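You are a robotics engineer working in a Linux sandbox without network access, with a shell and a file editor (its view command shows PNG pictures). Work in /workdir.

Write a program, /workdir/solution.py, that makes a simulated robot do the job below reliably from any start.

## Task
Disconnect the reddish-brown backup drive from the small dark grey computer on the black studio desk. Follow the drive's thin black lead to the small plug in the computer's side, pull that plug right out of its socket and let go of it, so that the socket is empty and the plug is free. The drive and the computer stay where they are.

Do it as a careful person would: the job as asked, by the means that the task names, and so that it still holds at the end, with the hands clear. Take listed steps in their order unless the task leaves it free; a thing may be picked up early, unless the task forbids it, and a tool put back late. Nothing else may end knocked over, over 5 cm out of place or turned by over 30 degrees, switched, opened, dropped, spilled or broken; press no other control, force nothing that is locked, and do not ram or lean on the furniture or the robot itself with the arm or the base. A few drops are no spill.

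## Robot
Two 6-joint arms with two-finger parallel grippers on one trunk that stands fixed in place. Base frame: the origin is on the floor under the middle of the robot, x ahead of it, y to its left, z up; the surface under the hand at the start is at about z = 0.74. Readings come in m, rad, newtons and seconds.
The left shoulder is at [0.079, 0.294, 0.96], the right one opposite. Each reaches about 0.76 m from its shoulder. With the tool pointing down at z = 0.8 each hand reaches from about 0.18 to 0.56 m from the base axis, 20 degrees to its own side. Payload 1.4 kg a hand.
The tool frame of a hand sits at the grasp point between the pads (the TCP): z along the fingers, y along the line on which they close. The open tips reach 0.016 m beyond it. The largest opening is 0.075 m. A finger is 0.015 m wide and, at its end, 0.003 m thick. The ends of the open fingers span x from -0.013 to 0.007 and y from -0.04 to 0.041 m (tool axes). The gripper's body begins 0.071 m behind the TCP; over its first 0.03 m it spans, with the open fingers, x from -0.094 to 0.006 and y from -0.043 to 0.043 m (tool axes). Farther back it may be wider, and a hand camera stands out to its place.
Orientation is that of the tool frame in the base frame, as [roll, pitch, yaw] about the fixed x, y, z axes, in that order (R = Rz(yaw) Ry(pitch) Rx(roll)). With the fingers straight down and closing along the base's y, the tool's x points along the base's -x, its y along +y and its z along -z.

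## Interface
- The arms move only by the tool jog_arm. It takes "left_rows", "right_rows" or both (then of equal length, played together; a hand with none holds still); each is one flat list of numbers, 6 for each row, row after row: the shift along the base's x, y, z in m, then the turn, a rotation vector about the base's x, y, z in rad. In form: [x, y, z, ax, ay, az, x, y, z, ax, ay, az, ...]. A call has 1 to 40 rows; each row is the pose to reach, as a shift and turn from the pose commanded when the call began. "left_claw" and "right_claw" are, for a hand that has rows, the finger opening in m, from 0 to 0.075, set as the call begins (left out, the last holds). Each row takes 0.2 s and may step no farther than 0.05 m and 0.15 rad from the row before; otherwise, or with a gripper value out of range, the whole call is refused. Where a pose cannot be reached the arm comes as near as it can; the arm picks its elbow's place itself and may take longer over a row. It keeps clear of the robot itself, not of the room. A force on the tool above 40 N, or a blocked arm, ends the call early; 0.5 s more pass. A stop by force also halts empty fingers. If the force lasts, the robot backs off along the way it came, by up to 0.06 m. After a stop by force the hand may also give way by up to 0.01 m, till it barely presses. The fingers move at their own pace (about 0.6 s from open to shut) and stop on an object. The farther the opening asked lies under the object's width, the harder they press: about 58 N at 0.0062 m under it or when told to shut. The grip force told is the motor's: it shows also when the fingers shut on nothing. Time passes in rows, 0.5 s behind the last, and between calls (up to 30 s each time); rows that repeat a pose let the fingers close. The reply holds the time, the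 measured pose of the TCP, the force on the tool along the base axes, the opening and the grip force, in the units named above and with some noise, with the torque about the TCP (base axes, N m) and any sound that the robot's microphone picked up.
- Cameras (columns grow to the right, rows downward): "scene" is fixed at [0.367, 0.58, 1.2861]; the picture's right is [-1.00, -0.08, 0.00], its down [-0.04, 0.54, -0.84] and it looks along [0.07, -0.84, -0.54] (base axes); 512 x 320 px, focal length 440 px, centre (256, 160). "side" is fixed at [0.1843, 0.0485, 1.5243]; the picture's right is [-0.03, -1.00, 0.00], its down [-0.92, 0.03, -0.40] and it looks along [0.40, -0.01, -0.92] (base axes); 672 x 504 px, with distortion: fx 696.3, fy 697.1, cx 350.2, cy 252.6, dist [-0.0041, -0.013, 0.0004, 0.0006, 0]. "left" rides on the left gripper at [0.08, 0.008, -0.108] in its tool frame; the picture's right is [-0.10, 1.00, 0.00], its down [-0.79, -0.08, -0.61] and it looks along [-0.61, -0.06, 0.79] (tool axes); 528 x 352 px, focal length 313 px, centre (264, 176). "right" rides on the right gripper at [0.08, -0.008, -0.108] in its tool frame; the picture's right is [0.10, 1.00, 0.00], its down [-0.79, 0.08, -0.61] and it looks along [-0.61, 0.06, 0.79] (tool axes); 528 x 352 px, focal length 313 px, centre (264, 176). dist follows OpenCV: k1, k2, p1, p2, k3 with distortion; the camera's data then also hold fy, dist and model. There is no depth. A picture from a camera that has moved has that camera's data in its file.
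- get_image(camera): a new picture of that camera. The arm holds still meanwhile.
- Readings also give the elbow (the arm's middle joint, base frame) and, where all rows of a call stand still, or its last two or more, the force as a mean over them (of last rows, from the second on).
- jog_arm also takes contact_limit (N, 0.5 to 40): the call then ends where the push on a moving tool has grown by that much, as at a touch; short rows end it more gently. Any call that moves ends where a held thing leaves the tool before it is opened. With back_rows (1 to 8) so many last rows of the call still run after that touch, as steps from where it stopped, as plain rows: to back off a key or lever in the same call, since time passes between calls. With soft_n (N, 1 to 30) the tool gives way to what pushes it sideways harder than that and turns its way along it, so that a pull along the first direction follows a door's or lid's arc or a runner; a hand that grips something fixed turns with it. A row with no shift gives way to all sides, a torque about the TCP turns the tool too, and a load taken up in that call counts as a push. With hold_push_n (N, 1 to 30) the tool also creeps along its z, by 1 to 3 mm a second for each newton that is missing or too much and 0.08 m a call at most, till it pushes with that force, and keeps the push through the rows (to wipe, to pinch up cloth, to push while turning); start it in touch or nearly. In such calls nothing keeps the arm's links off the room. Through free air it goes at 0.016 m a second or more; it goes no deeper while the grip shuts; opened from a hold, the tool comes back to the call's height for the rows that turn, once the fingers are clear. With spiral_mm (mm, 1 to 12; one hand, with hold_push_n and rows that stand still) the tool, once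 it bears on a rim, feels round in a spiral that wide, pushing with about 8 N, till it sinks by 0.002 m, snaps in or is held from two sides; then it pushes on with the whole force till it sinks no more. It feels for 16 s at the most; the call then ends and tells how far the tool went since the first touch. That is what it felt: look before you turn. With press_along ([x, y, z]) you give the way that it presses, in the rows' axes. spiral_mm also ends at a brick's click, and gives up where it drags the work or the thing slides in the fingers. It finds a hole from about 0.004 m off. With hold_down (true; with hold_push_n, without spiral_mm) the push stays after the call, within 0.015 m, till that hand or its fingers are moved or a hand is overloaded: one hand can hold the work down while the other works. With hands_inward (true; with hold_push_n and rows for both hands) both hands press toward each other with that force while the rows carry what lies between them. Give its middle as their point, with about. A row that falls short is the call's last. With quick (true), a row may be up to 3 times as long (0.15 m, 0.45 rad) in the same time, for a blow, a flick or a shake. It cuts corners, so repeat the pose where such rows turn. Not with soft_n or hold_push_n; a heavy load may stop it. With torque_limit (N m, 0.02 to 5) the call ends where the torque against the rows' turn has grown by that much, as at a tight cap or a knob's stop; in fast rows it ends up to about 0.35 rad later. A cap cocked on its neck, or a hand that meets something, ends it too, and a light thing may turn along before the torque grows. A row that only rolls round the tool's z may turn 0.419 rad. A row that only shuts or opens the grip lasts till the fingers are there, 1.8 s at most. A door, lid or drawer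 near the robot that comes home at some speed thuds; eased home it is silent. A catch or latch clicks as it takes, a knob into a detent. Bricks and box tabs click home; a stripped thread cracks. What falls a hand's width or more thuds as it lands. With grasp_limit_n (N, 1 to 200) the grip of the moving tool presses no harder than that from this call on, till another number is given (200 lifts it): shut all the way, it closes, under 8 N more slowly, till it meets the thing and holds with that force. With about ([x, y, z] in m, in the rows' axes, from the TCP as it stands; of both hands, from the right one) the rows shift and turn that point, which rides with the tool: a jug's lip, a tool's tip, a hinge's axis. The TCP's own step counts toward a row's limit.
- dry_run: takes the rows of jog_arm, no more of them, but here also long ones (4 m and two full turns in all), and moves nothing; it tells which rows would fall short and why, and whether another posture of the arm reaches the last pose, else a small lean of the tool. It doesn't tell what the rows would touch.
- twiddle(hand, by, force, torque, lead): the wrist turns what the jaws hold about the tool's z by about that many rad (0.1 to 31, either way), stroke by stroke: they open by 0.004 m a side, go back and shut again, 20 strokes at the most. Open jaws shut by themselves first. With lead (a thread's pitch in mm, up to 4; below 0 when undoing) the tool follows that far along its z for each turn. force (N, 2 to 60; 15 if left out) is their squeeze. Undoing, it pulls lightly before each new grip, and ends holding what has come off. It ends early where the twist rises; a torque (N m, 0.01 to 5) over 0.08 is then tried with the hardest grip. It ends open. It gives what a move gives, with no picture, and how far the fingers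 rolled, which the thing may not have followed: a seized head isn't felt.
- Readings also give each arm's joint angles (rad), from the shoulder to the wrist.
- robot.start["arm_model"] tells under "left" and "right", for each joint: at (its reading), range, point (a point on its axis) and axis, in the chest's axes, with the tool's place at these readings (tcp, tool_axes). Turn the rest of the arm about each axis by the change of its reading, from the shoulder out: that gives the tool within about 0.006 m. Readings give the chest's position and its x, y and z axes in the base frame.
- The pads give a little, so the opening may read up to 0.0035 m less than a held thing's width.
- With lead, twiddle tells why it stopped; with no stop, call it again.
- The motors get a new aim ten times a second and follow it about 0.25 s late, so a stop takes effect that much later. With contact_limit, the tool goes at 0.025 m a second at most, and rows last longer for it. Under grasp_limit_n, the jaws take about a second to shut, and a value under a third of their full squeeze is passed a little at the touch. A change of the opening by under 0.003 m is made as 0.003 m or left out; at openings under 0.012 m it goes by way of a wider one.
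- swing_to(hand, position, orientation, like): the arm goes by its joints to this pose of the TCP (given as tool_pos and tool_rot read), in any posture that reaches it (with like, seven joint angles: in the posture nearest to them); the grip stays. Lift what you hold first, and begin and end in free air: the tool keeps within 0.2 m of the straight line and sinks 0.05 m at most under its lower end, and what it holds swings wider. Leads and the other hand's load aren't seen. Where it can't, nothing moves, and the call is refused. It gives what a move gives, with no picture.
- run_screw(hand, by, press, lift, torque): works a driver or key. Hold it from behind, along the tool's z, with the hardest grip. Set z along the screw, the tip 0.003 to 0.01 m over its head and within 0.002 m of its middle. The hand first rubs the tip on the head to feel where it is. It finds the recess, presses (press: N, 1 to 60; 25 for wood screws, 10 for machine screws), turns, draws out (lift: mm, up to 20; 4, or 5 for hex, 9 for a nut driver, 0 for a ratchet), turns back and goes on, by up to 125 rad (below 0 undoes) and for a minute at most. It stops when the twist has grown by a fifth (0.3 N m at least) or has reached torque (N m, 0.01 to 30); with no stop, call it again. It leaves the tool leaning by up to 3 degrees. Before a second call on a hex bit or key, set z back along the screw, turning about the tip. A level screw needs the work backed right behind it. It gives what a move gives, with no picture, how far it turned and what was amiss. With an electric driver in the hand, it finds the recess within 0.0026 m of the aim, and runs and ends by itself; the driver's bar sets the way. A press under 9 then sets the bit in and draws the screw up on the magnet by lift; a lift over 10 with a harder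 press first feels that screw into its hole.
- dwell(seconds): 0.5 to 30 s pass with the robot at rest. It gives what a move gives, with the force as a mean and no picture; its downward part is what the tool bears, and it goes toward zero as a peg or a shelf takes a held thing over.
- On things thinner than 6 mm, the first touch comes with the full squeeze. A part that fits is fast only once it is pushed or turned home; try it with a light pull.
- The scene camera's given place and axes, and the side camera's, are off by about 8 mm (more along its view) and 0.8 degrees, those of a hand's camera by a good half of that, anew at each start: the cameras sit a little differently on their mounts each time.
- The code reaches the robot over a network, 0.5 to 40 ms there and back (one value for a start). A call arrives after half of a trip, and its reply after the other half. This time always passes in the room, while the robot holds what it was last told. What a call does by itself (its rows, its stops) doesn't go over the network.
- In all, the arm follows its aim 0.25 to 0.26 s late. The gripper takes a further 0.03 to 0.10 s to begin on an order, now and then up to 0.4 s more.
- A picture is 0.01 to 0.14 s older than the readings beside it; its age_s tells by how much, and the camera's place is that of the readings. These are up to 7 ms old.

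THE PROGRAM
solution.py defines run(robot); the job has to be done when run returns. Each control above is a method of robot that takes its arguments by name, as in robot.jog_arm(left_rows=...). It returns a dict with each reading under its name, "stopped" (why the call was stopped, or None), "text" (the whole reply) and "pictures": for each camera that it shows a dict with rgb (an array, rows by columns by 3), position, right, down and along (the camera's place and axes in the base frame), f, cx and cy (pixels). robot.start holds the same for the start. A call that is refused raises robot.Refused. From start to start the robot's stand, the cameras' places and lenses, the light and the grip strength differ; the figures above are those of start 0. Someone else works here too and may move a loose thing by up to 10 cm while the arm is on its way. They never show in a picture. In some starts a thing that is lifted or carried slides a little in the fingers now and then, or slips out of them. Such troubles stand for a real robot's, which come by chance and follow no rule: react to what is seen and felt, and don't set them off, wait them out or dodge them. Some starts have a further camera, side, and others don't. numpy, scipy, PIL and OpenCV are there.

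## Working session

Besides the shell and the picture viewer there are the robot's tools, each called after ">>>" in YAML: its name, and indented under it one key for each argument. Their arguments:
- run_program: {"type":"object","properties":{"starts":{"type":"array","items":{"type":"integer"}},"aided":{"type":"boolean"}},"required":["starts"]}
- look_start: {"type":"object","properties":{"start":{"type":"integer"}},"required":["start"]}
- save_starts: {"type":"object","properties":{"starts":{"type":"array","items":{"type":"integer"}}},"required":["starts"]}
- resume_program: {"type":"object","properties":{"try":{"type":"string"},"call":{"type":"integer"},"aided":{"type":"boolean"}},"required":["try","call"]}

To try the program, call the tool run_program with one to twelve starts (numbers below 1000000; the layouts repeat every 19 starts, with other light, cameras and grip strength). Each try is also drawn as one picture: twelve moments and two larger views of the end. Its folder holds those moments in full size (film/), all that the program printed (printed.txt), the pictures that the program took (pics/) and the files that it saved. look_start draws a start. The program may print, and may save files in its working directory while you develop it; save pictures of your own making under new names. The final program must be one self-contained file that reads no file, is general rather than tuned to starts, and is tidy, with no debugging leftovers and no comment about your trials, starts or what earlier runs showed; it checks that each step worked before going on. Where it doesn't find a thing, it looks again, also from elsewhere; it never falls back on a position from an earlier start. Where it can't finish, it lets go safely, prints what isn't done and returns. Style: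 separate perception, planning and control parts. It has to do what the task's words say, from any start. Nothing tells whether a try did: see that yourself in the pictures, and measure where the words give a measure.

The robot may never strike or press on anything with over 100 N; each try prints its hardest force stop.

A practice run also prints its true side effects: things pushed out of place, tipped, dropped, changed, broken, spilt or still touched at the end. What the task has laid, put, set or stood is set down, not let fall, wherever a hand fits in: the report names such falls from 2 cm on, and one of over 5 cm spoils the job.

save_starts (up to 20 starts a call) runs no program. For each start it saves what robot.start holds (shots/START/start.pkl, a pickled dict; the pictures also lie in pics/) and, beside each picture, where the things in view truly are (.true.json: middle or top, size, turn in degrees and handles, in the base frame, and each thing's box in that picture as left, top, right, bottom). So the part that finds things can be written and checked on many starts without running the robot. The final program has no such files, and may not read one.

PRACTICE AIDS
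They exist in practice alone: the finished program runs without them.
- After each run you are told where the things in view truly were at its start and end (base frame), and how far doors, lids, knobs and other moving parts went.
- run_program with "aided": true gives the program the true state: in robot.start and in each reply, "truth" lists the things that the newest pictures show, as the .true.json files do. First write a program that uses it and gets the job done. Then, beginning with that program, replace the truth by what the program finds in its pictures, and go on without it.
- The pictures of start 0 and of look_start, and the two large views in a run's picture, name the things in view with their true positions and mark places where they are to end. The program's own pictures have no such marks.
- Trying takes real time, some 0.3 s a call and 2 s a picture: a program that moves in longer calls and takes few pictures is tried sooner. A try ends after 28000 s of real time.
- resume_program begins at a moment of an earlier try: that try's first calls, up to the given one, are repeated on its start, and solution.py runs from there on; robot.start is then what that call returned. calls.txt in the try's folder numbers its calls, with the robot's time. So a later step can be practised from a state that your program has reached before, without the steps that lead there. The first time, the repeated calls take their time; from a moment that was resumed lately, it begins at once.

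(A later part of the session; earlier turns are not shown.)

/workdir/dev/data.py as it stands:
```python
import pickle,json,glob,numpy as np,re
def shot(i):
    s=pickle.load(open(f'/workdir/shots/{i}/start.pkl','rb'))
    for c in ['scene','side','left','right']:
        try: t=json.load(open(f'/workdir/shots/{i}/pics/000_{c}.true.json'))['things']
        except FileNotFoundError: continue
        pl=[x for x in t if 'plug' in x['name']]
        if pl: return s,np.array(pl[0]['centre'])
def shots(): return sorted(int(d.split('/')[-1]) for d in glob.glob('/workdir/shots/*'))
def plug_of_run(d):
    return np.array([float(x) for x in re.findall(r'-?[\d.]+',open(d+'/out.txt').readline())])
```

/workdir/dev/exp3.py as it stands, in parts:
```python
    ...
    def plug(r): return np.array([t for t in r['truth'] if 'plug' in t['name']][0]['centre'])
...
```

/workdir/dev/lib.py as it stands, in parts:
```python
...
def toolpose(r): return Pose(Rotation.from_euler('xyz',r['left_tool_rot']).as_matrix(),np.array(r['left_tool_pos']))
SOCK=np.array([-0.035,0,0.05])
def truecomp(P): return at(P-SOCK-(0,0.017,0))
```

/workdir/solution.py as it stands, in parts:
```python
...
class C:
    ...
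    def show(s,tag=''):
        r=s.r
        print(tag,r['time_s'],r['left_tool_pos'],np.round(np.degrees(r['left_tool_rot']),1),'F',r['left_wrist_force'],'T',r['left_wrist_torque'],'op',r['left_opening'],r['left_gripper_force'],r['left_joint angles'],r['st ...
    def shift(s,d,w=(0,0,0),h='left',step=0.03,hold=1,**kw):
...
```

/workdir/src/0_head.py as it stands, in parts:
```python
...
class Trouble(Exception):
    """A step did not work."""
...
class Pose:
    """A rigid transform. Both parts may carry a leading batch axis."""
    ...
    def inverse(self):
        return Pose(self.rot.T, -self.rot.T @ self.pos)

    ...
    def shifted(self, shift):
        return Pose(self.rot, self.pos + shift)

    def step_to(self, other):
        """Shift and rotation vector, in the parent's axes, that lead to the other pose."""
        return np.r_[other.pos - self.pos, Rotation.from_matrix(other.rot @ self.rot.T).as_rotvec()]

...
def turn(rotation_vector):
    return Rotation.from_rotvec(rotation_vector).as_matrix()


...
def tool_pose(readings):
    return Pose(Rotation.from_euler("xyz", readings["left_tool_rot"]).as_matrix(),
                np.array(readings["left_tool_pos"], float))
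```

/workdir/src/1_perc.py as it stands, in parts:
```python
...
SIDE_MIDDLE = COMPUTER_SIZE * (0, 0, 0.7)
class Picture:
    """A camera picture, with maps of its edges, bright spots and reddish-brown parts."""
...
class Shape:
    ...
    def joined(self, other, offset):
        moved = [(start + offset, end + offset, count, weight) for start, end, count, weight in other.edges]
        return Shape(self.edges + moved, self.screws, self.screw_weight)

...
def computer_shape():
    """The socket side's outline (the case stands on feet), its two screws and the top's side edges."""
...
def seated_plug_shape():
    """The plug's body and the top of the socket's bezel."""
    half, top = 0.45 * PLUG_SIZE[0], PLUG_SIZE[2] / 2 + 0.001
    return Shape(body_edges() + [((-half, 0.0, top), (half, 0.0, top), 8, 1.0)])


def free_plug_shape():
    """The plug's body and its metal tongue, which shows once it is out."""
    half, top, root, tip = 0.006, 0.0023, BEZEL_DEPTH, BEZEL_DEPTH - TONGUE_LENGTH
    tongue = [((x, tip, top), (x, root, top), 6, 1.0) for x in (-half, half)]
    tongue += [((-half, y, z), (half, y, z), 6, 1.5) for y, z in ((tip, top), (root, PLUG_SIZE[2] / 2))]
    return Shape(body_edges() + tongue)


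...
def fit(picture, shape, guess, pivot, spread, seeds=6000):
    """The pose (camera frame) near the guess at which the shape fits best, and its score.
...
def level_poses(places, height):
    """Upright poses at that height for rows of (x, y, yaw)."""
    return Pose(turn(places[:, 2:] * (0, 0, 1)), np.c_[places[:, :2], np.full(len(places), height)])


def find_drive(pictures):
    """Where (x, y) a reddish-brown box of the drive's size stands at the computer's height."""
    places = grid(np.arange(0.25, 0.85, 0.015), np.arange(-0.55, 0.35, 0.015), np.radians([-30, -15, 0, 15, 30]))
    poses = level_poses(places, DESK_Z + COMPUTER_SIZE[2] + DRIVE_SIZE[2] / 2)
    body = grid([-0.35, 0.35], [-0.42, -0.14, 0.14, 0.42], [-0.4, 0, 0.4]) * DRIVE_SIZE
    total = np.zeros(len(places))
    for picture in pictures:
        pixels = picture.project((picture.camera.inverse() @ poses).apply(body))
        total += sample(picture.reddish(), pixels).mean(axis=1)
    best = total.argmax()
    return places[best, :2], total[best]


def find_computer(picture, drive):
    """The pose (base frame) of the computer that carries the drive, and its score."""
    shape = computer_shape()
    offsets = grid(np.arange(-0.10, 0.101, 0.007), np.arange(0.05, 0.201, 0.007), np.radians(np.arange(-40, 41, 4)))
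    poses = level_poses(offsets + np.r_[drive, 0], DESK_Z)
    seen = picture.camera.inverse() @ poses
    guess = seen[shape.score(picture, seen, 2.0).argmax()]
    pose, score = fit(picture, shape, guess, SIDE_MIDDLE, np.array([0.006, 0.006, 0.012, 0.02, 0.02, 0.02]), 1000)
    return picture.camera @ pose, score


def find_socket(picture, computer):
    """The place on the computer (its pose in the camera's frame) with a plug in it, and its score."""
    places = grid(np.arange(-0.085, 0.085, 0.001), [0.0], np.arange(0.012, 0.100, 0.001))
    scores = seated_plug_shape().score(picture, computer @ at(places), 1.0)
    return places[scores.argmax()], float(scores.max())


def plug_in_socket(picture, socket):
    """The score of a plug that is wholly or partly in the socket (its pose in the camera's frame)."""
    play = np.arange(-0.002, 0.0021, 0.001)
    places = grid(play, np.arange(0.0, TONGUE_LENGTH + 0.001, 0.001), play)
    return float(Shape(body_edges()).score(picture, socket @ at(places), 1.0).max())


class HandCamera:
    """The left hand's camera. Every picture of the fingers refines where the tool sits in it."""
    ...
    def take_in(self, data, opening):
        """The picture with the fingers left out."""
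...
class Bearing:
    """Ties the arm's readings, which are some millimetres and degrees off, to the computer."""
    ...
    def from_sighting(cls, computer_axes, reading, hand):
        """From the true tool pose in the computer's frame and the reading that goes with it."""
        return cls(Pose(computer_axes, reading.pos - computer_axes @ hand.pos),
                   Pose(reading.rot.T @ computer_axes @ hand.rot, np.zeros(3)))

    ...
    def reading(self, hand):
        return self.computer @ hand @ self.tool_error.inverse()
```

View /workdir/dev/m.png

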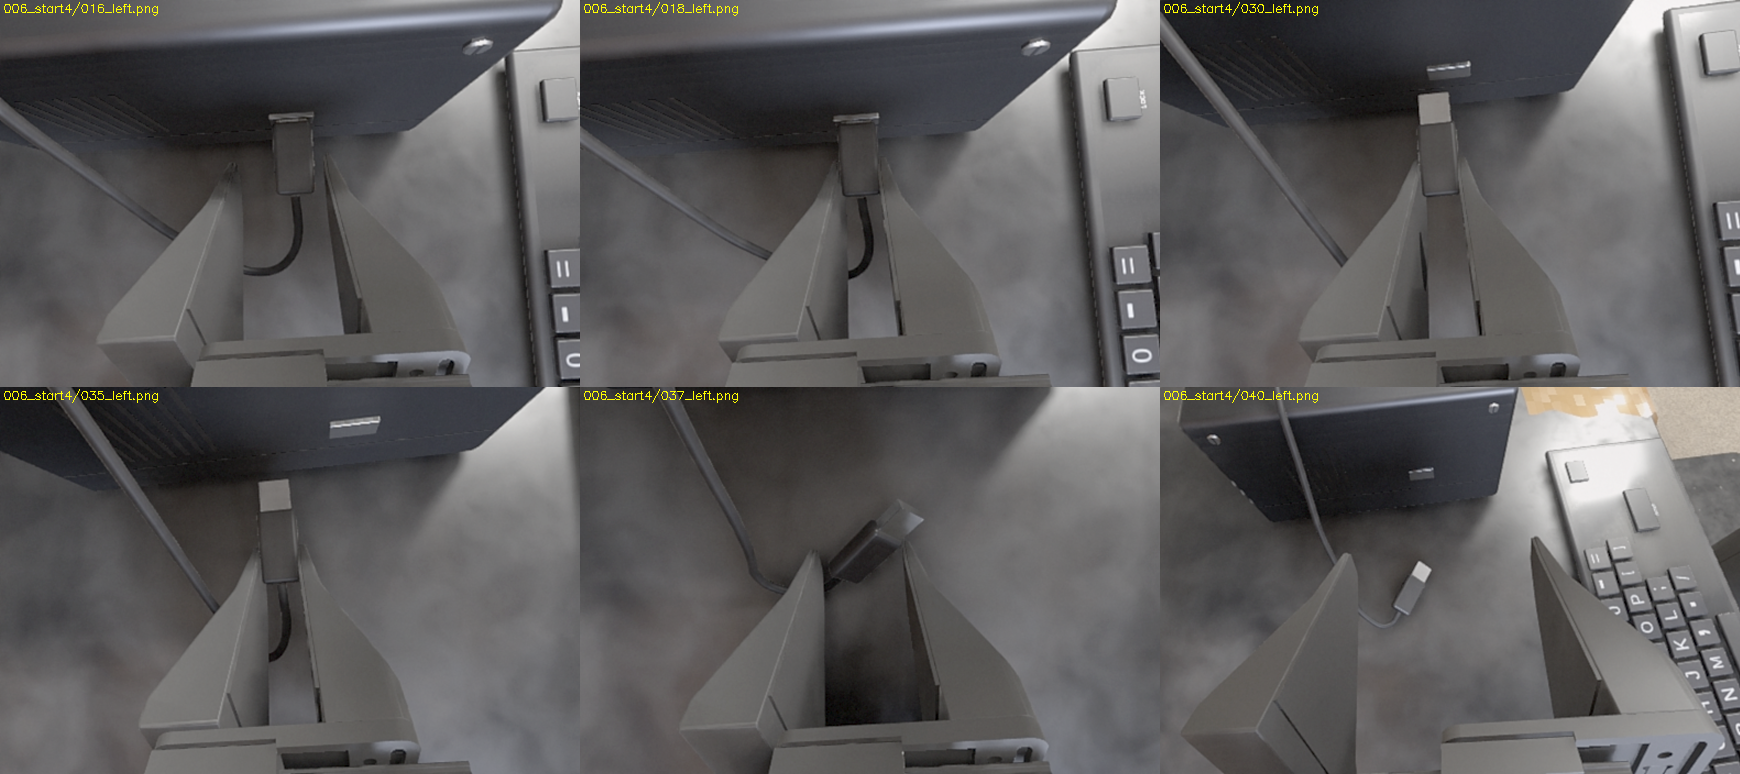

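```bash
cd /workdir
python3 - <<'E'
s=open('/workdir/src/1_perc.py').read()
s=s.replace('''def find_computer(picture, drive):
    """The pose (base frame) of the computer that carries the drive, and its score."""''','''def fit_computer(picture, drive):
    """The pose (base frame) of the computer that carries the drive, and its score."""''')
s=s.replace('''def find_socket(''','''def find_computer(pictures):
    """The computer's upright pose from the fixed camera that shows it best, and its score."""
    drive = find_drive(pictures)
    pose, score = max((fit_computer(picture, drive) for picture in pictures), key=lambda found: found[1])
    yaw = np.arctan2(pose.rot[1, 0], pose.rot[0, 0])
    return level_poses(np.array([[*pose.pos[:2], yaw]]), DESK_Z)[0], score


def find_socket(''',1)
s=s.replace('''    best = total.argmax()
    return places[best, :2], total[best]
''','''    return places[total.argmax(), :2]
''')
open('/workdir/src/1_perc.py','w').write(s)
E
cat > src/2_plan.py <<'E'
# ======================================================================================
# Planning
#
# Hand poses are given in the computer's frame. The fingers close along its socket side
# and lean towards it, which keeps the hand camera above the plug and clear of the drive.
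# ======================================================================================

REST = Pose(turn((0, np.pi, 0)), np.array([0.27, 0.21, 0.98]))
WIDE_OPENING = 0.075
NARROW_OPENING = 0.036
FINGER_DROP = 0.017
DESK_CLEARANCE = 0.005


def hand_pose(position, lean_degrees, yaw_degrees=0.0):
    fingers_down = np.array([[0.0, -1, 0], [-1, 0, 0], [0, 0, -1]])
    lean, yaw = np.radians([lean_degrees, yaw_degrees])
    return Pose(turn((0, 0, yaw)) @ turn((-lean, 0, 0)) @ fingers_down, np.asarray(position, float))


def viewpoints():
    """Poses from which the hand camera sees the whole socket side, the best first."""
    return [hand_pose((-0.03, 0.105, 0.150), 60, -6), hand_pose((0.01, 0.120, 0.145), 62, -6),
            hand_pose((-0.06, 0.095, 0.165), 54, 4)]


def approach_poses(socket):
    return [hand_pose(socket + (0, 0.062, 0.070), 45), hand_pose(socket + (0, 0.037, 0.034), 38)]


def grasp_pose(socket):
    """Fingertips on the plug's narrow sides, short of the case and only just below the plug."""
    return hand_pose(socket + (0, BEZEL_DEPTH + 0.7 * PLUG_SIZE[1], 0.007), 35)


def set_down_poses(socket, drive_side):
    """Over and on a place of the desk close to the case and towards the drive, where the lead is slack."""
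    place = np.array([socket[0] + 0.035 * drive_side, 0.048, FINGER_DROP + DESK_CLEARANCE])
    return [hand_pose(place + (0, 0, height), 27, -25 * drive_side) for height in (0.025, 0.0)]


def rows_for(step, pace):
    """Rows for jog_arm: an even straight move of at most pace a row, and a pause."""
    count = int(np.ceil(max(np.linalg.norm(step[:3]) / pace, np.linalg.norm(step[3:]) / (4 * pace), 1)))
    shares = np.r_[np.arange(1, count + 1) / count, 1.0]
    return (shares[:, None] * step).ravel().tolist()


class Kinematics:
    """The left arm's joint chain."""
    LIMIT_MARGIN = 0.06

    def __init__(self, start):
        model = start["arm_model"]["left"]
        limits = np.array(model["range"])
        self.moving = limits[:, 1] > limits[:, 0]
        self.limits = (limits[self.moving] + (self.LIMIT_MARGIN, -self.LIMIT_MARGIN)).T
        self.zero, self.points, self.axes = (np.array(model[key])[self.moving] for key in ("at", "point", "axis"))
        self.chest = Pose(np.array(start["chest axes"]).T, np.array(start["chest position"]))
        self.tool = Pose(np.array(model["tool_axes"]).T, np.array(model["tcp"]))

    def pose(self, angles):
        pose = self.chest
        for point, rot in zip(self.points, turn(self.axes * (angles - self.zero)[:, None])):
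            pose = pose @ Pose(rot, point - rot @ point)
        return pose @ self.tool

    def reachable(self, goal, joints):
        """The goal, turned as little as keeps every joint off its limits."""
        weights = np.repeat([1.0, 0.02], 3)
        angles = least_squares(lambda trial: self.pose(trial).step_to(goal) * weights,
                               np.clip(np.array(joints)[self.moving], *self.limits), bounds=self.limits).x
        nearest = self.pose(angles)
        if np.linalg.norm(nearest.pos - goal.pos) > 0.005:
            raise Trouble("the arm cannot reach that far")
        return Pose(nearest.rot, goal.pos)


E
cd dev; cat > t_ik.py <<'E'
from lib import *
s,_=shot(0); K=Kinematics(s)
for P in [(0.535,0.032,0.79),(0.535,-0.018,0.79),(0.485,-0.018,0.79)]:
    T=truecomp(np.array(P)); print(P)
    for h in viewpoints()+approach_poses(SOCK)+[grasp_pose(SOCK)]+set_down_poses(SOCK,1):
        g=T@h; r=K.reachable(g,s['left_joint angles']); print('  ',h.pos*1000,np.degrees(g.step_to(r)[3:]))
print(np.degrees(REST.step_to(K.reachable(REST,s['left_joint angles']))), REST.rot, toolpose(s).rot)
E
python3 t_ik.py
```

```text
(0.535, 0.032, 0.79)
   [-30. 105. 150.] [ 0. -0.  0.]
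   [ 10. 120. 145.] [ 0.1 -1.1  2.9]
   [-60.  95. 165.] [-0.  0. -0.]
   [-35.  62. 120.] [-0. -0.  0.]
   [-35.  37.  84.] [-0. -0.  0.]
   [-35.  23.  57.] [-0. -0.  0.]
   [ 0. 48. 47.] [-2.  -8.2  6.2]
   [ 0. 48. 22.] [-1.7 -8.1  6.1]
(0.535, -0.018, 0.79)
   [-30. 105. 150.] [-0. -0.  0.]
   [ 10. 120. 145.] [-0.1 -0.4  1.1]
   [-60.  95. 165.] [ 0. -0. -0.]
   [-35.  62. 120.] [-0. -0.  0.]
   [-35.  37.  84.] [-0. -0.  0.]
   [-35.  23.  57.] [ 0.  -0.  -0.3]
   [ 0. 48. 47.] [-3.4 -9.6  7.7]
   [ 0. 48. 22.] [-3.1 -9.6  7.6]
(0.485, -0.018, 0.79)
   [-30. 105. 150.] [ 0. -0.  0.]
   [ 10. 120. 145.] [ 0. -0.  0.]
   [-60.  95. 165.] [ 0.1 -0.  -0.5]
   [-35.  62. 120.] [ 0.  0. -0.]
   [-35.  37.  84.] [ 0.  -0.  -0.8]
   [-35.  23.  57.] [ 0.  -0.  -2.2]
   [ 0. 48. 47.] [-0.5 -1.4  1.1]
   [ 0. 48. 22.] [-0.4 -1.3  1. ]
[ 0.  0.  0.  0.  0. -0.] [[-1.  0.  0.]
 [ 0.  1.  0.]
 [-0.  0. -1.]] [[-1.  0.  0.]
 [ 0.  1.  0.]
 [-0.  0. -1.]]
```

```bash
cd /workdir/dev; cat > t_ik2.py <<'E'
from lib import *
s,_=shot(0); K=Kinematics(s)
for P in [(0.535,0.032,0.79),(0.535,-0.018,0.79),(0.485,-0.018,0.79)]:
    T=truecomp(np.array(P)); print(P)
    for dx in(0.02,0.035):
      o=''
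      for yaw in (0,-10,-15,-20,-25):
        h=hand_pose((SOCK[0]+dx,0.048,0.022),27,yaw)
        g=T@h; r=K.reachable(g,s['left_joint angles']); o+=f' {yaw}:{np.degrees(g.step_to(r)[3:])}'
      print(dx,o)
E
python3 t_ik2.py
```

```text
(0.535, 0.032, 0.79)
0.02  0:[-0. -0.  0.] -10:[-0. -0.  0.] -15:[-0.2 -0.8  0.6] -20:[-0.6 -3.1  2.4] -25:[-1.2 -5.5  4.1]
0.035  0:[-0. -0.  0.] -10:[-0.2 -1.   0.8] -15:[-0.7 -3.4  2.6] -20:[-1.2 -5.7  4.4] -25:[-1.7 -8.1  6.1]
(0.535, -0.018, 0.79)
0.02  0:[-0. -0.  0.] -10:[-0.1 -0.3  0.2] -15:[-0.8 -2.6  2. ] -20:[-1.5 -4.8  3.8] -25:[-2.3 -7.1  5.6]
0.035  0:[-0. -0.  0.] -10:[-0.9 -2.8  2.2] -15:[-1.6 -5.1  4. ] -20:[-2.3 -7.3  5.8] -25:[-3.1 -9.6  7.6]
(0.485, -0.018, 0.79)
0.02  0:[-0.  0. -0.] -10:[-0. -0.  0.] -15:[-0. -0.  0.] -20:[-0. -0.  0.] -25:[-0. -0.  0.]
0.035  0:[-0.  0. -0.] -10:[-0. -0.  0.] -15:[-0. -0.  0.] -20:[-0. -0.  0.] -25:[-0.4 -1.3  1. ]
```

```bash
cd /workdir
python3 - <<'E'
s=open('/workdir/src/1_perc.py').read()
s=s.replace('''    """The computer's upright pose from the fixed camera that shows it best, and its score."""''','''    """The computer's upright pose by the camera that shows it best, the drive's place on it, and the score."""''')
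s=s.replace('''    return level_poses(np.array([[*pose.pos[:2], yaw]]), DESK_Z)[0], score
''','''    computer = level_poses(np.array([[*pose.pos[:2], yaw]]), DESK_Z)[0]
    return computer, (drive - computer.pos[:2]) @ computer.rot[:2, :2], score
''')
open('/workdir/src/1_perc.py','w').write(s)
s=open('/workdir/src/2_plan.py').read()
i=s.index('def set_down_poses'); j=s.index('def rows_for')
s=s[:i]+'''def set_down_poses(socket, drive):
    """Over and on a place of the desk close to the case and towards the drive, where the lead is slack."""
    side = np.sign(drive[0] - socket[0])
    place = np.array([socket[0] + 0.025 * side, 0.046, FINGER_DROP + DESK_CLEARANCE])
    return [hand_pose(place + (0, 0, height), 26, -12 * side) for height in (0.025, 0.0)]


'''+s[j:]
open('/workdir/src/2_plan.py','w').write(s)
E
cat > src/3_ctl.py <<'E'
# ======================================================================================
# Control
# ======================================================================================

FAST, SLOW, CREEP = 0.03, 0.012, 0.004


class Arm:
    """The left arm. Its joints are soft, so it is steered by its readings.

    strain sums what was commanded but not followed: it tells that something holds the hand back.
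    """
    STRAIN_LIMIT = 0.04

    def __init__(self, robot):
        self.robot, self.readings = robot, robot.start
        self.kinematics = Kinematics(robot.start)
        self.strain = np.zeros(6)

    @property
    def pose(self):
        return tool_pose(self.readings)

    @property
    def opening(self):
        return self.readings["left_opening"]

    def reachable(self, goal):
        return self.kinematics.reachable(goal, self.readings["left_joint angles"])

    def jog(self, step, pace):
        before = self.pose
        self.readings = self.robot.jog_arm(left_rows=rows_for(step, pace))
        if self.readings["stopped"]:
            self.strain = np.zeros(6)
            raise Trouble(f"the arm was stopped ({self.readings['stopped']})")
        self.strain = self.strain + step - before.step_to(self.pose)

    def reach(self, goal, tolerance, pace):
        """Go through free air to the goal."""
        goal = self.reachable(goal)
        self.strain = np.zeros(6)
        for _ in range(6):
            step = self.pose.step_to(goal)
            if np.abs(step[:3]).max() < tolerance and np.linalg.norm(step[3:]) < 0.06:
                return
            self.jog(step, pace)
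            if np.linalg.norm(self.strain[:3]) > self.STRAIN_LIMIT:
                raise Trouble("something holds the hand back")

    def ease_towards(self, goal, strain_limit):
        """Go to the goal in short steps, as far as the hand follows freely."""
        goal = self.reachable(goal)
        for _ in range(10):
            step = self.pose.step_to(goal)
            distance = np.linalg.norm(step[:3])
            if distance < 0.003 or np.linalg.norm(self.strain[:3]) > strain_limit:
                return
            self.jog(step * min(1.0, SLOW / distance), CREEP)

    def relax(self):
        """Take back the strain, so that the hand will not jump when it lets go."""
        self.jog(-self.strain, SLOW)
        self.strain = np.zeros(6)

    def set_fingers(self, opening):
        self.readings = self.robot.jog_arm(left_rows=[0.0] * 6 * 5, left_claw=opening)


class Unplugging:
    """The job's steps. Each raises Trouble where it did not work."""
    COMPUTER_SEEN, SIDE_SEEN, TRACKED, PLUG_SEEN, SOCKET_EMPTY, TONGUE_SEEN = 0.3, 0.45, 0.25, 0.35, 0.22, 0.35
    SEARCH_SPREAD = np.array([0.025, 0.025, 0.02, 0.07, 0.07, 0.07])
    TRACK_SPREAD = np.repeat([0.005, 0.02], 3)
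    HELD_SPREAD = np.array([0.002, 0.006, 0.004, 0.08, 0.05, 0.03])
    PULL_STEP, PULL_STEPS = 0.007, 15

    def __init__(self, robot):
        self.robot = robot
        self.arm = Arm(robot)
        self.camera = HandCamera(robot.start)
        self.fixed_cameras = [name for name in ("scene", "side") if name in robot.start["pictures"]]
        self.bearing = self.drive = self.socket = None
        self.close_in = False

    @property
    def hand(self):
        return self.bearing.hand(self.arm.pose)

    def go(self, hand, tolerance, pace):
        self.arm.reach(self.bearing.reading(hand), tolerance, pace)

    def shoot(self, camera):
        return self.robot.get_image(camera=camera)["pictures"][camera]

    def look(self):
        return self.camera.take_in(self.shoot("left"), self.arm.opening)

    def sight(self, picture, shape, pivot, spread, least_score, seeds=6000):
        """Fit the computer and take a new bearing. Gives its pose in the camera's frame, or None."""
        pose, score = fit(picture, shape, self.camera.tool @ self.hand.inverse(), pivot, spread, seeds)
        if score < least_score:
            return None
        self.bearing = Bearing.from_sighting(self.bearing.computer.rot, self.arm.pose,
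                                             pose.inverse() @ self.camera.tool)
        return pose

    def locate(self, fresh):
        """Find the drive and the computer under it with the fixed cameras."""
        shots = [self.shoot(name) if fresh else self.robot.start["pictures"][name] for name in self.fixed_cameras]
        computer, self.drive, score = find_computer([Picture(shot) for shot in shots])
        if score < self.COMPUTER_SEEN * (0.7 if fresh else 1.0):
            raise Trouble("the computer with the drive on it was not found")
        self.bearing = Bearing(computer, at((0, 0, 0)))

    def views_of_side(self):
        """Yield a picture and the computer's pose in it from each viewpoint that shows the socket side."""
        for viewpoint in viewpoints():
            self.go(viewpoint, 0.008, FAST)
            if self.arm.opening < WIDE_OPENING - 0.005:
                self.arm.set_fingers(WIDE_OPENING)
            picture = self.look()
            computer = self.sight(picture, computer_shape(), SIDE_MIDDLE, self.SEARCH_SPREAD, self.SIDE_SEEN, 20000)
            if computer is not None:
                yield picture, computer

    def find_plug(self):
        for picture, computer in self.views_of_side():
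            socket, score = find_socket(picture, computer)
            if score > self.PLUG_SEEN:
                self.socket = socket
                return
        raise Trouble("no plug was found in the computer's side")

    def socket_is_empty(self):
        for picture, computer in self.views_of_side():
            return plug_in_socket(picture, computer @ at(self.socket)) < self.SOCKET_EMPTY
        raise Trouble("the socket could not be seen")

    def track(self):
        shape = computer_shape().joined(seated_plug_shape(), self.socket)
        for _ in range(2):
            if self.sight(self.look(), shape, self.socket, self.TRACK_SPREAD, self.TRACKED) is not None:
                return
        raise Trouble("the plug is no longer where it was seen")

    def approach(self):
        """Bring the open fingers to either side of the plug, looking again on the way."""
        self.arm.set_fingers(NARROW_OPENING)
        self.close_in = True
        for waypoint in approach_poses(self.socket):
            self.go(waypoint, 0.005, SLOW)
            self.track()
        grasp = grasp_pose(self.socket)
        for _ in range(3):
            self.go(grasp, 0.002, SLOW)
            self.track()
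            if np.abs(self.hand.pos - grasp.pos).max() < 0.003:
                return
        raise Trouble("the fingers could not be placed at the plug")

    def check_grip(self):
        if abs(self.arm.opening - PLUG_SIZE[0]) > 0.0045:
            raise Trouble("the plug is not between the fingers")

    def pull(self):
        """Grip the plug and pull straight back, a little harder each time, until its tongue is clear."""
        seated = self.hand.inverse() @ at(self.socket)
        held = Pose(seated.rot, seated.pos * (1, 0, 1))
        self.arm.set_fingers(0.0)
        self.check_grip()
        self.arm.strain = np.zeros(6)
        gripped_at = self.hand.pos[1]
        for _ in range(self.PULL_STEPS):
            self.arm.jog(np.r_[self.bearing.computer.rot[:, 1] * self.PULL_STEP, 0, 0, 0], CREEP)
            self.check_grip()
            travel = self.hand.pos[1] - gripped_at
            if travel > PLUG_SIZE[1] + TONGUE_LENGTH or travel > 1.5 * TONGUE_LENGTH and self.tongue_is_clear(held):
                return
        raise Trouble("the plug does not come out under a firm pull")

    def tongue_is_clear(self, held):
        plug, score = fit(self.look(), free_plug_shape(), self.camera.tool @ held, np.zeros(3), self.HELD_SPREAD)
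        tip = self.hand @ self.camera.tool.inverse() @ plug @ at((0, BEZEL_DEPTH - TONGUE_LENGTH, 0))
        return score > self.TONGUE_SEEN and tip.pos[1] > BEZEL_DEPTH + 0.005

    def set_down(self):
        """Lower the plug to the desk, as far as its lead allows."""
        for hand in set_down_poses(self.socket, self.drive):
            self.arm.ease_towards(self.bearing.reading(hand), strain_limit=0.025)

    def let_go(self):
        """Open the fingers without strain on them and lift them off the plug and its lead."""
        if self.close_in:
            self.arm.relax()
            self.arm.set_fingers(NARROW_OPENING)
            if self.arm.opening < NARROW_OPENING - 0.008:
                raise Trouble("the fingers did not open")
            self.go(self.hand.shifted((0, 0.015, 0.06)), 0.015, SLOW)
            self.close_in = False

    def withdraw(self):
        """Leave the hand empty and clear of everything."""
        self.let_go()
        self.arm.reach(REST, 0.02, FAST)

    def attempt(self, first):
        self.locate(fresh=not first)
        if self.socket is not None and self.socket_is_empty():
            return
        self.find_plug()
        self.approach()
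        self.pull()
        self.set_down()
        self.let_go()
        if not self.socket_is_empty():
            raise Trouble("the plug is still in its socket")


def succeeded(robot, step, *arguments):
    try:
        step(*arguments)
    except (Trouble, robot.Refused) as trouble:
        print(f"Trouble: {trouble}.")
        return False
    return True


def run(robot):
    job = Unplugging(robot)
    for attempt in range(4):
        unplugged = succeeded(robot, job.attempt, attempt == 0)
        clear = any(succeeded(robot, job.withdraw) for _ in range(3))
        if unplugged or not clear:
            break
    print("The socket is empty and the plug is free." if unplugged else "Not done: the plug was not seen to be out.")
    if not clear:
        print("Not done: the hand could not be moved clear.")
E
cat > dev/debug.py <<'E'


# ---- dev only ----
import pickle as _pk
np.set_printoptions(suppress=True, precision=1, linewidth=220)
_out=open('out.txt','w'); _J=[]
def _p(*a): print(*a,file=_out,flush=True)
def _wrap(cls,name,post=None,pre=False):
    f=getattr(cls,name)
    def g(self,*a,**k):
        if pre: _p('==',name)
        r=f(self,*a,**k)
        if post: post(self,r,*a,**k)
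        return r
    setattr(cls,name,g)
def _st(arm,tag):
    r=arm.readings; j=_J[0]
    h=j.hand if j.bearing else arm.pose
    _p('  ',tag,r['time_s'],'hand',h.pos*1000,'lean %.0f'%np.degrees(np.arctan2(-h.rot[1,2],-h.rot[2,2])),'close',np.degrees(h.rot[1:,1]),'strain',arm.strain[:3]*1000,'F',r['left_wrist_force'],'op',r['left_opening'],'j5,7',r['left_joint angles'][4],r['left_joint angles'][6])
_wrap(Arm,'jog',lambda s,r,step,pace:_st(s,'jog %s'%(step[:3]*1000)))
_wrap(Arm,'set_fingers',lambda s,r,o:_st(s,'fingers'))
_wrap(Unplugging,'__init__',lambda s,r,rb:_J.append(s))
for _n in 'locate find_plug socket_is_empty approach pull set_down let_go withdraw'.split(): _wrap(Unplugging,_n,pre=True)
_wrap(Unplugging,'sight',lambda s,r,*a:_st(s.arm,'SIGHT'))
_wrap(Unplugging,'tongue_is_clear',lambda s,r,*a:_p('   tongue',r))
def _wf(name,fmt):
    f=globals()[name]
    def g(*a,**k):
        r=f(*a,**k); _p('    ',name,fmt(r)); return r
    globals()[name]=g
_wf('fit',lambda r:'%.2f'%r[1]); _wf('find_socket',lambda r:(r[0]*1000,round(r[1],2))); _wf('plug_in_socket',lambda r:round(r,2))
_wf('find_computer',lambda r:(r[0].pos*1000,r[1]*1000,round(r[2],2)))
_sf=Arm.set_fingers
def _sf2(self,o):
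    if o>0.02 and self.opening<0.02: self.robot.get_image(camera='left'); _sf(self,o); self.robot.get_image(camera='left')
    else: _sf(self,o)
Arm.set_fingers=_sf2
E
cat > dev/build.sh <<'E'
#!/bin/bash
cd /workdir; cat src/[0-9]_*.py $( for a in "$@"; do echo dev/$a.py; done ) > solution.py; python3 -m py_compile solution.py && rm -rf __pycache__; wc -l solution.py
E
chmod +x dev/build.sh; dev/build.sh debug
```

```text
717 solution.py
```

>>> run_program:
  starts: [3,4,5]

```text
start 3: the program ran to its end; ended at 48 s after 32 calls; force stops 0; side effects: none; picture: runs/008_start3/film.png
truly, at the start (base frame, m): backup drive plug middle [0.535, 0.032, 0.79], turned 81.0 degrees; trackpad middle [0.368, -0.225, 0.744], turned -93.0 degrees; lock key middle [0.4, 0.005, 0.753], slid to -0.0 (shut 0.0, open 0.003); typing key full stop middle [0.346, 0.135, 0.753], slid to -0.0 (shut 0.0, open 0.002); typing key comma middle [0.346, 0.156, 0.753], slid to -0.0 (shut 0.0, open 0.002); typing key solidus middle [0.346, 0.113, 0.753], slid to -0.0 (shut 0.0, open 0.002); typing key m middle [0.346, 0.178, 0.753], slid to -0.0 (shut 0.0, open 0.002); typing key l middle [0.366, 0.141, 0.753], slid to -0.0 (shut 0.0, open 0.002); typing key k middle [0.366, 0.162, 0.753], slid to -0.0 (shut 0.0, open 0.002); typing key semicolon middle [0.366, 0.119, 0.753], slid to -0.0 (shut 0.0, open 0.002); space bar middle [0.325, 0.21, 0.753], slid to -0.0 (shut 0.0, open 0.003); typing key n middle [0.346, 0.199, 0.753], slid to -0.0 (shut 0.0, open 0.002); typing key j middle [0.366, 0.184, 0.753], slid to -0.0 (shut 0.0, open 0.002); typing key o middle [0.386, 0.147, 0.753], slid to -0.0 (shut 0.0, open 0.002); typing key p middle [0.386, 0.125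, 0.753], slid to -0.0 (shut 0.0, open 0.002); enter key middle [0.357, 0.05, 0.753], slid to -0.0 (shut 0.0, open 0.003)
truly, at the end (base frame, m): backup drive plug middle [0.566, 0.038, 0.747], turned 153.0 degrees; space bar middle [0.325, 0.21, 0.753], slid to -0.0 (shut 0.0, open 0.003); typing key n middle [0.346, 0.199, 0.753], slid to -0.0 (shut 0.0, open 0.002); typing key b middle [0.346, 0.221, 0.753], slid to -0.0 (shut 0.0, open 0.002); trackpad middle [0.368, -0.225, 0.744], turned -93.0 degrees; typing key m middle [0.346, 0.178, 0.753], slid to -0.0 (shut 0.0, open 0.002); typing key v middle [0.346, 0.242, 0.753], slid to -0.0 (shut 0.0, open 0.002); typing key comma middle [0.346, 0.156, 0.753], slid to -0.0 (shut 0.0, open 0.002); typing key c middle [0.346, 0.264, 0.753], slid to -0.0 (shut 0.0, open 0.002); typing key h middle [0.366, 0.205, 0.753], slid to -0.0 (shut 0.0, open 0.002); typing key g middle [0.366, 0.227, 0.753], slid to -0.0 (shut 0.0, open 0.002); typing key j middle [0.366, 0.184, 0.753], slid to -0.0 (shut 0.0, open 0.002); typing key f middle [0.366, 0.248, 0.753], slid to -0.0 (shut 0.0, open 0.002); typing key k middle [0.366, 0.162, 0.753], slid to -0.0 (shut 0.0, open 0.002); typing key full stop middle [0.346, 0.135, 0.753], slid to -0.0 (shut 0.0, open 0.002); typing key x middle [0.346, 0.285, 0.753], slid to -0.0 (shut 0.0, open 0.002)
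truly, parts that move: lock key slides from 0 (shut) to 3 (open) mm: -0 at the start, -0 to -0 on the way, -0 at the end; typing key full stop slides from 0 (shut) to 2 (open) mm: -0 at the start, -0 to -0 on the way, -0 at the end; typing key comma slides from 0 (shut) to 2 (open) mm: -0 at the start, -0 to -0 on the way, -0 at the end; typing key solidus slides from 0 (shut) to 2 (open) mm: -0 at the start, -0 to -0 on the way, -0 at the end; typing key m slides from 0 (shut) to 2 (open) mm: -0 at the start, -0 to -0 on the way, -0 at the end; typing key l slides from 0 (shut) to 2 (open) mm: -0 at the start, -0 to -0 on the way, -0 at the end; typing key k slides from 0 (shut) to 2 (open) mm: -0 at the start, -0 to -0 on the way, -0 at the end; typing key semicolon slides from 0 (shut) to 2 (open) mm: -0 at the start, -0 to -0 on the way, -0 at the end
The socket is empty and the plug is free.

start 4: the program ran to its end; ended at 44 s after 33 calls; force stops 0; side effects: none; picture: runs/008_start4/film.png
truly, at the start (base frame, m): backup drive plug middle [0.535, -0.018, 0.79], turned 81.0 degrees; typing key j middle [0.366, 0.134, 0.753], slid to -0.0 (shut 0.0, open 0.002); typing key h middle [0.366, 0.155, 0.753], slid to -0.0 (shut 0.0, open 0.002); typing key u middle [0.386, 0.14, 0.753], slid to -0.0 (shut 0.0, open 0.002); typing key n middle [0.346, 0.149, 0.753], slid to -0.0 (shut 0.0, open 0.002); typing key y middle [0.386, 0.161, 0.753], slid to -0.0 (shut 0.0, open 0.002); typing key m middle [0.346, 0.128, 0.753], slid to -0.0 (shut 0.0, open 0.002); typing key i middle [0.386, 0.118, 0.753], slid to -0.0 (shut 0.0, open 0.002); typing key k middle [0.366, 0.112, 0.753], slid to -0.0 (shut 0.0, open 0.002); typing key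 g middle [0.366, 0.177, 0.753], slid to -0.0 (shut 0.0, open 0.002); typing key b middle [0.346, 0.171, 0.753], slid to -0.0 (shut 0.0, open 0.002); typing key seven middle [0.406, 0.146, 0.753], slid to -0.0 (shut 0.0, open 0.002); typing key t middle [0.386, 0.183, 0.753], slid to -0.0 (shut 0.0, open 0.002); typing key eight middle [0.406, 0.124, 0.753], slid to -0.0 (shut 0.0, open 0.002); typing key comma middle [0.346, 0.106, 0.753], slid to -0.0 (shut 0.0, open 0.002); typing key six middle [0.406, 0.167, 0.753], slid to -0.0 (shut 0.0, open 0.002)
truly, at the end (base frame, m): backup drive plug middle [0.582, -0.019, 0.748], turned -178.0 degrees; space bar middle [0.325, 0.16, 0.753], slid to -0.0 (shut 0.0, open 0.003); typing key c middle [0.346, 0.214, 0.753], slid to -0.0 (shut 0.0, open 0.002); typing key v middle [0.346, 0.192, 0.753], slid to -0.0 (shut 0.0, open 0.002); typing key x middle [0.346, 0.235, 0.753], slid to -0.0 (shut 0.0, open 0.002); typing key b middle [0.346, 0.171, 0.753], slid to -0.0 (shut 0.0, open 0.002); typing key d middle [0.366, 0.22, 0.753], slid to -0.0 (shut 0.0, open 0.002); typing key f middle [0.366, 0.198, 0.753], slid to -0.0 (shut 0.0, open 0.002); lock key middle [0.4, -0.045, 0.753], slid to -0.0 (shut 0.0, open 0.003); typing key n middle [0.346, 0.149, 0.753], slid to -0.0 (shut 0.0, open 0.002); typing key g middle [0.366, 0.177, 0.753], slid to -0.0 (shut 0.0, open 0.002); typing key h middle [0.366, 0.155, 0.753], slid to -0.0 (shut 0.0, open 0.002); typing key m middle [0.346, 0.128, 0.753], slid to -0.0 (shut 0.0, open 0.002); enter key middle [0.357, 0.0, 0.753], slid to -0.0 (shut 0.0, open 0.003); typing key t middle [0.386, 0.183, 0.753], slid to -0.0 (shut 0.0, open 0.002); typing key j middle [0.366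, 0.134, 0.753], slid to -0.0 (shut 0.0, open 0.002)
truly, parts that move: typing key j slides from 0 (shut) to 2 (open) mm: -0 at the start, -0 to -0 on the way, -0 at the end; typing key h slides from 0 (shut) to 2 (open) mm: -0 at the start, -0 to -0 on the way, -0 at the end; typing key u slides from 0 (shut) to 2 (open) mm: -0 at the start, -0 to -0 on the way, -0 at the end; typing key n slides from 0 (shut) to 2 (open) mm: -0 at the start, -0 to -0 on the way, -0 at the end; typing key y slides from 0 (shut) to 2 (open) mm: -0 at the start, -0 to -0 on the way, -0 at the end; typing key m slides from 0 (shut) to 2 (open) mm: -0 at the start, -0 to -0 on the way, -0 at the end; typing key i slides from 0 (shut) to 2 (open) mm: -0 at the start, -0 to -0 on the way, -0 at the end; typing key k slides from 0 (shut) to 2 (open) mm: -0 at the start, -0 to -0 on the way, -0 at the end
The socket is empty and the plug is free.

start 5: the program ran to its end; ended at 55 s after 41 calls; force stops 0; side effects: none; picture: runs/008_start5/film.png
truly, at the start (base frame, m): backup drive plug middle [0.485, -0.018, 0.79], turned 81.0 degrees; backup start button middle [0.526, -0.22, 0.889], slid to -0.0 (shut 0.0, open 0.003); backup drive middle [0.56, -0.17, 0.912], turned -90.0 degrees; trackpad middle [0.318, -0.275, 0.744], turned -93.0 degrees; computer middle [0.52, -0.15, 0.797], turned -90.0 degrees; typing key n middle [0.296, 0.149, 0.753], slid to -0.0 (shut 0.0, open 0.002); typing key h middle [0.316, 0.155, 0.753], slid to -0.0 (shut 0.0, open 0.002); typing key b middle [0.296, 0.171, 0.753], slid to -0.0 (shut 0.0, open 0.002); typing key g middle [0.316, 0.177, 0.753], slid to -0.0 (shut 0.0, open 0.002); typing key j middle [0.316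, 0.134, 0.753], slid to -0.0 (shut 0.0, open 0.002); space bar middle [0.275, 0.16, 0.753], slid to -0.0 (shut 0.0, open 0.003); typing key m middle [0.296, 0.128, 0.753], slid to -0.0 (shut 0.0, open 0.002); typing key y middle [0.336, 0.161, 0.753], slid to -0.0 (shut 0.0, open 0.002); typing key v middle [0.296, 0.192, 0.753], slid to -0.0 (shut 0.0, open 0.002); typing key u middle [0.336, 0.14, 0.753], slid to -0.0 (shut 0.0, open 0.002); typing key t middle [0.336, 0.183, 0.753], slid to -0.0 (shut 0.0, open 0.002)
truly, at the end (base frame, m): backup drive plug middle [0.517, -0.012, 0.747], turned 156.0 degrees; backup start button middle [0.526, -0.22, 0.889], slid to -0.0 (shut 0.0, open 0.003); backup drive middle [0.56, -0.17, 0.912], turned -90.0 degrees; trackpad middle [0.318, -0.275, 0.744], turned -93.0 degrees; computer middle [0.52, -0.15, 0.797], turned -90.0 degrees; typing key x middle [0.296, 0.235, 0.753], slid to -0.0 (shut 0.0, open 0.002); typing key v middle [0.296, 0.192, 0.753], slid to -0.0 (shut 0.0, open 0.002); typing key f middle [0.316, 0.198, 0.753], slid to -0.0 (shut 0.0, open 0.002); typing key z middle [0.296, 0.257, 0.753], slid to -0.0 (shut 0.0, open 0.002); typing key b middle [0.296, 0.171, 0.753], slid to -0.0 (shut 0.0, open 0.002); typing key s middle [0.316, 0.241, 0.753], slid to -0.0 (shut 0.0, open 0.002); space bar middle [0.275, 0.16, 0.753], slid to -0.0 (shut 0.0, open 0.003); typing key g middle [0.316, 0.177, 0.753], slid to -0.0 (shut 0.0, open 0.002); lock key middle [0.35, -0.045, 0.753], slid to -0.0 (shut 0.0, open 0.003); typing key r middle [0.336, 0.204, 0.753], slid to -0.0 (shut 0.0, open 0.002); typing key e middle [0.336, 0.226, 0.753], slid to -0.0 (shut 0.0, open 0.002)
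truly, parts that move: backup start button slides from 0 (shut) to 3 (open) mm: -0 at the start, -0 to -0 on the way, -0 at the end; typing key n slides from 0 (shut) to 2 (open) mm: -0 at the start, -0 to -0 on the way, -0 at the end; typing key h slides from 0 (shut) to 2 (open) mm: -0 at the start, -0 to -0 on the way, -0 at the end; typing key b slides from 0 (shut) to 2 (open) mm: -0 at the start, -0 to -0 on the way, -0 at the end; typing key g slides from 0 (shut) to 2 (open) mm: -0 at the start, -0 to -0 on the way, -0 at the end; typing key j slides from 0 (shut) to 2 (open) mm: -0 at the start, -0 to -0 on the way, -0 at the end; space bar slides from 0 (shut) to 3 (open) mm: -0 at the start, -0 to -0 on the way, -0 at the end; typing key m slides from 0 (shut) to 2 (open) mm: -0 at the start, -0 to -0 on the way, -0 at the end
The socket is empty and the plug is free.
```

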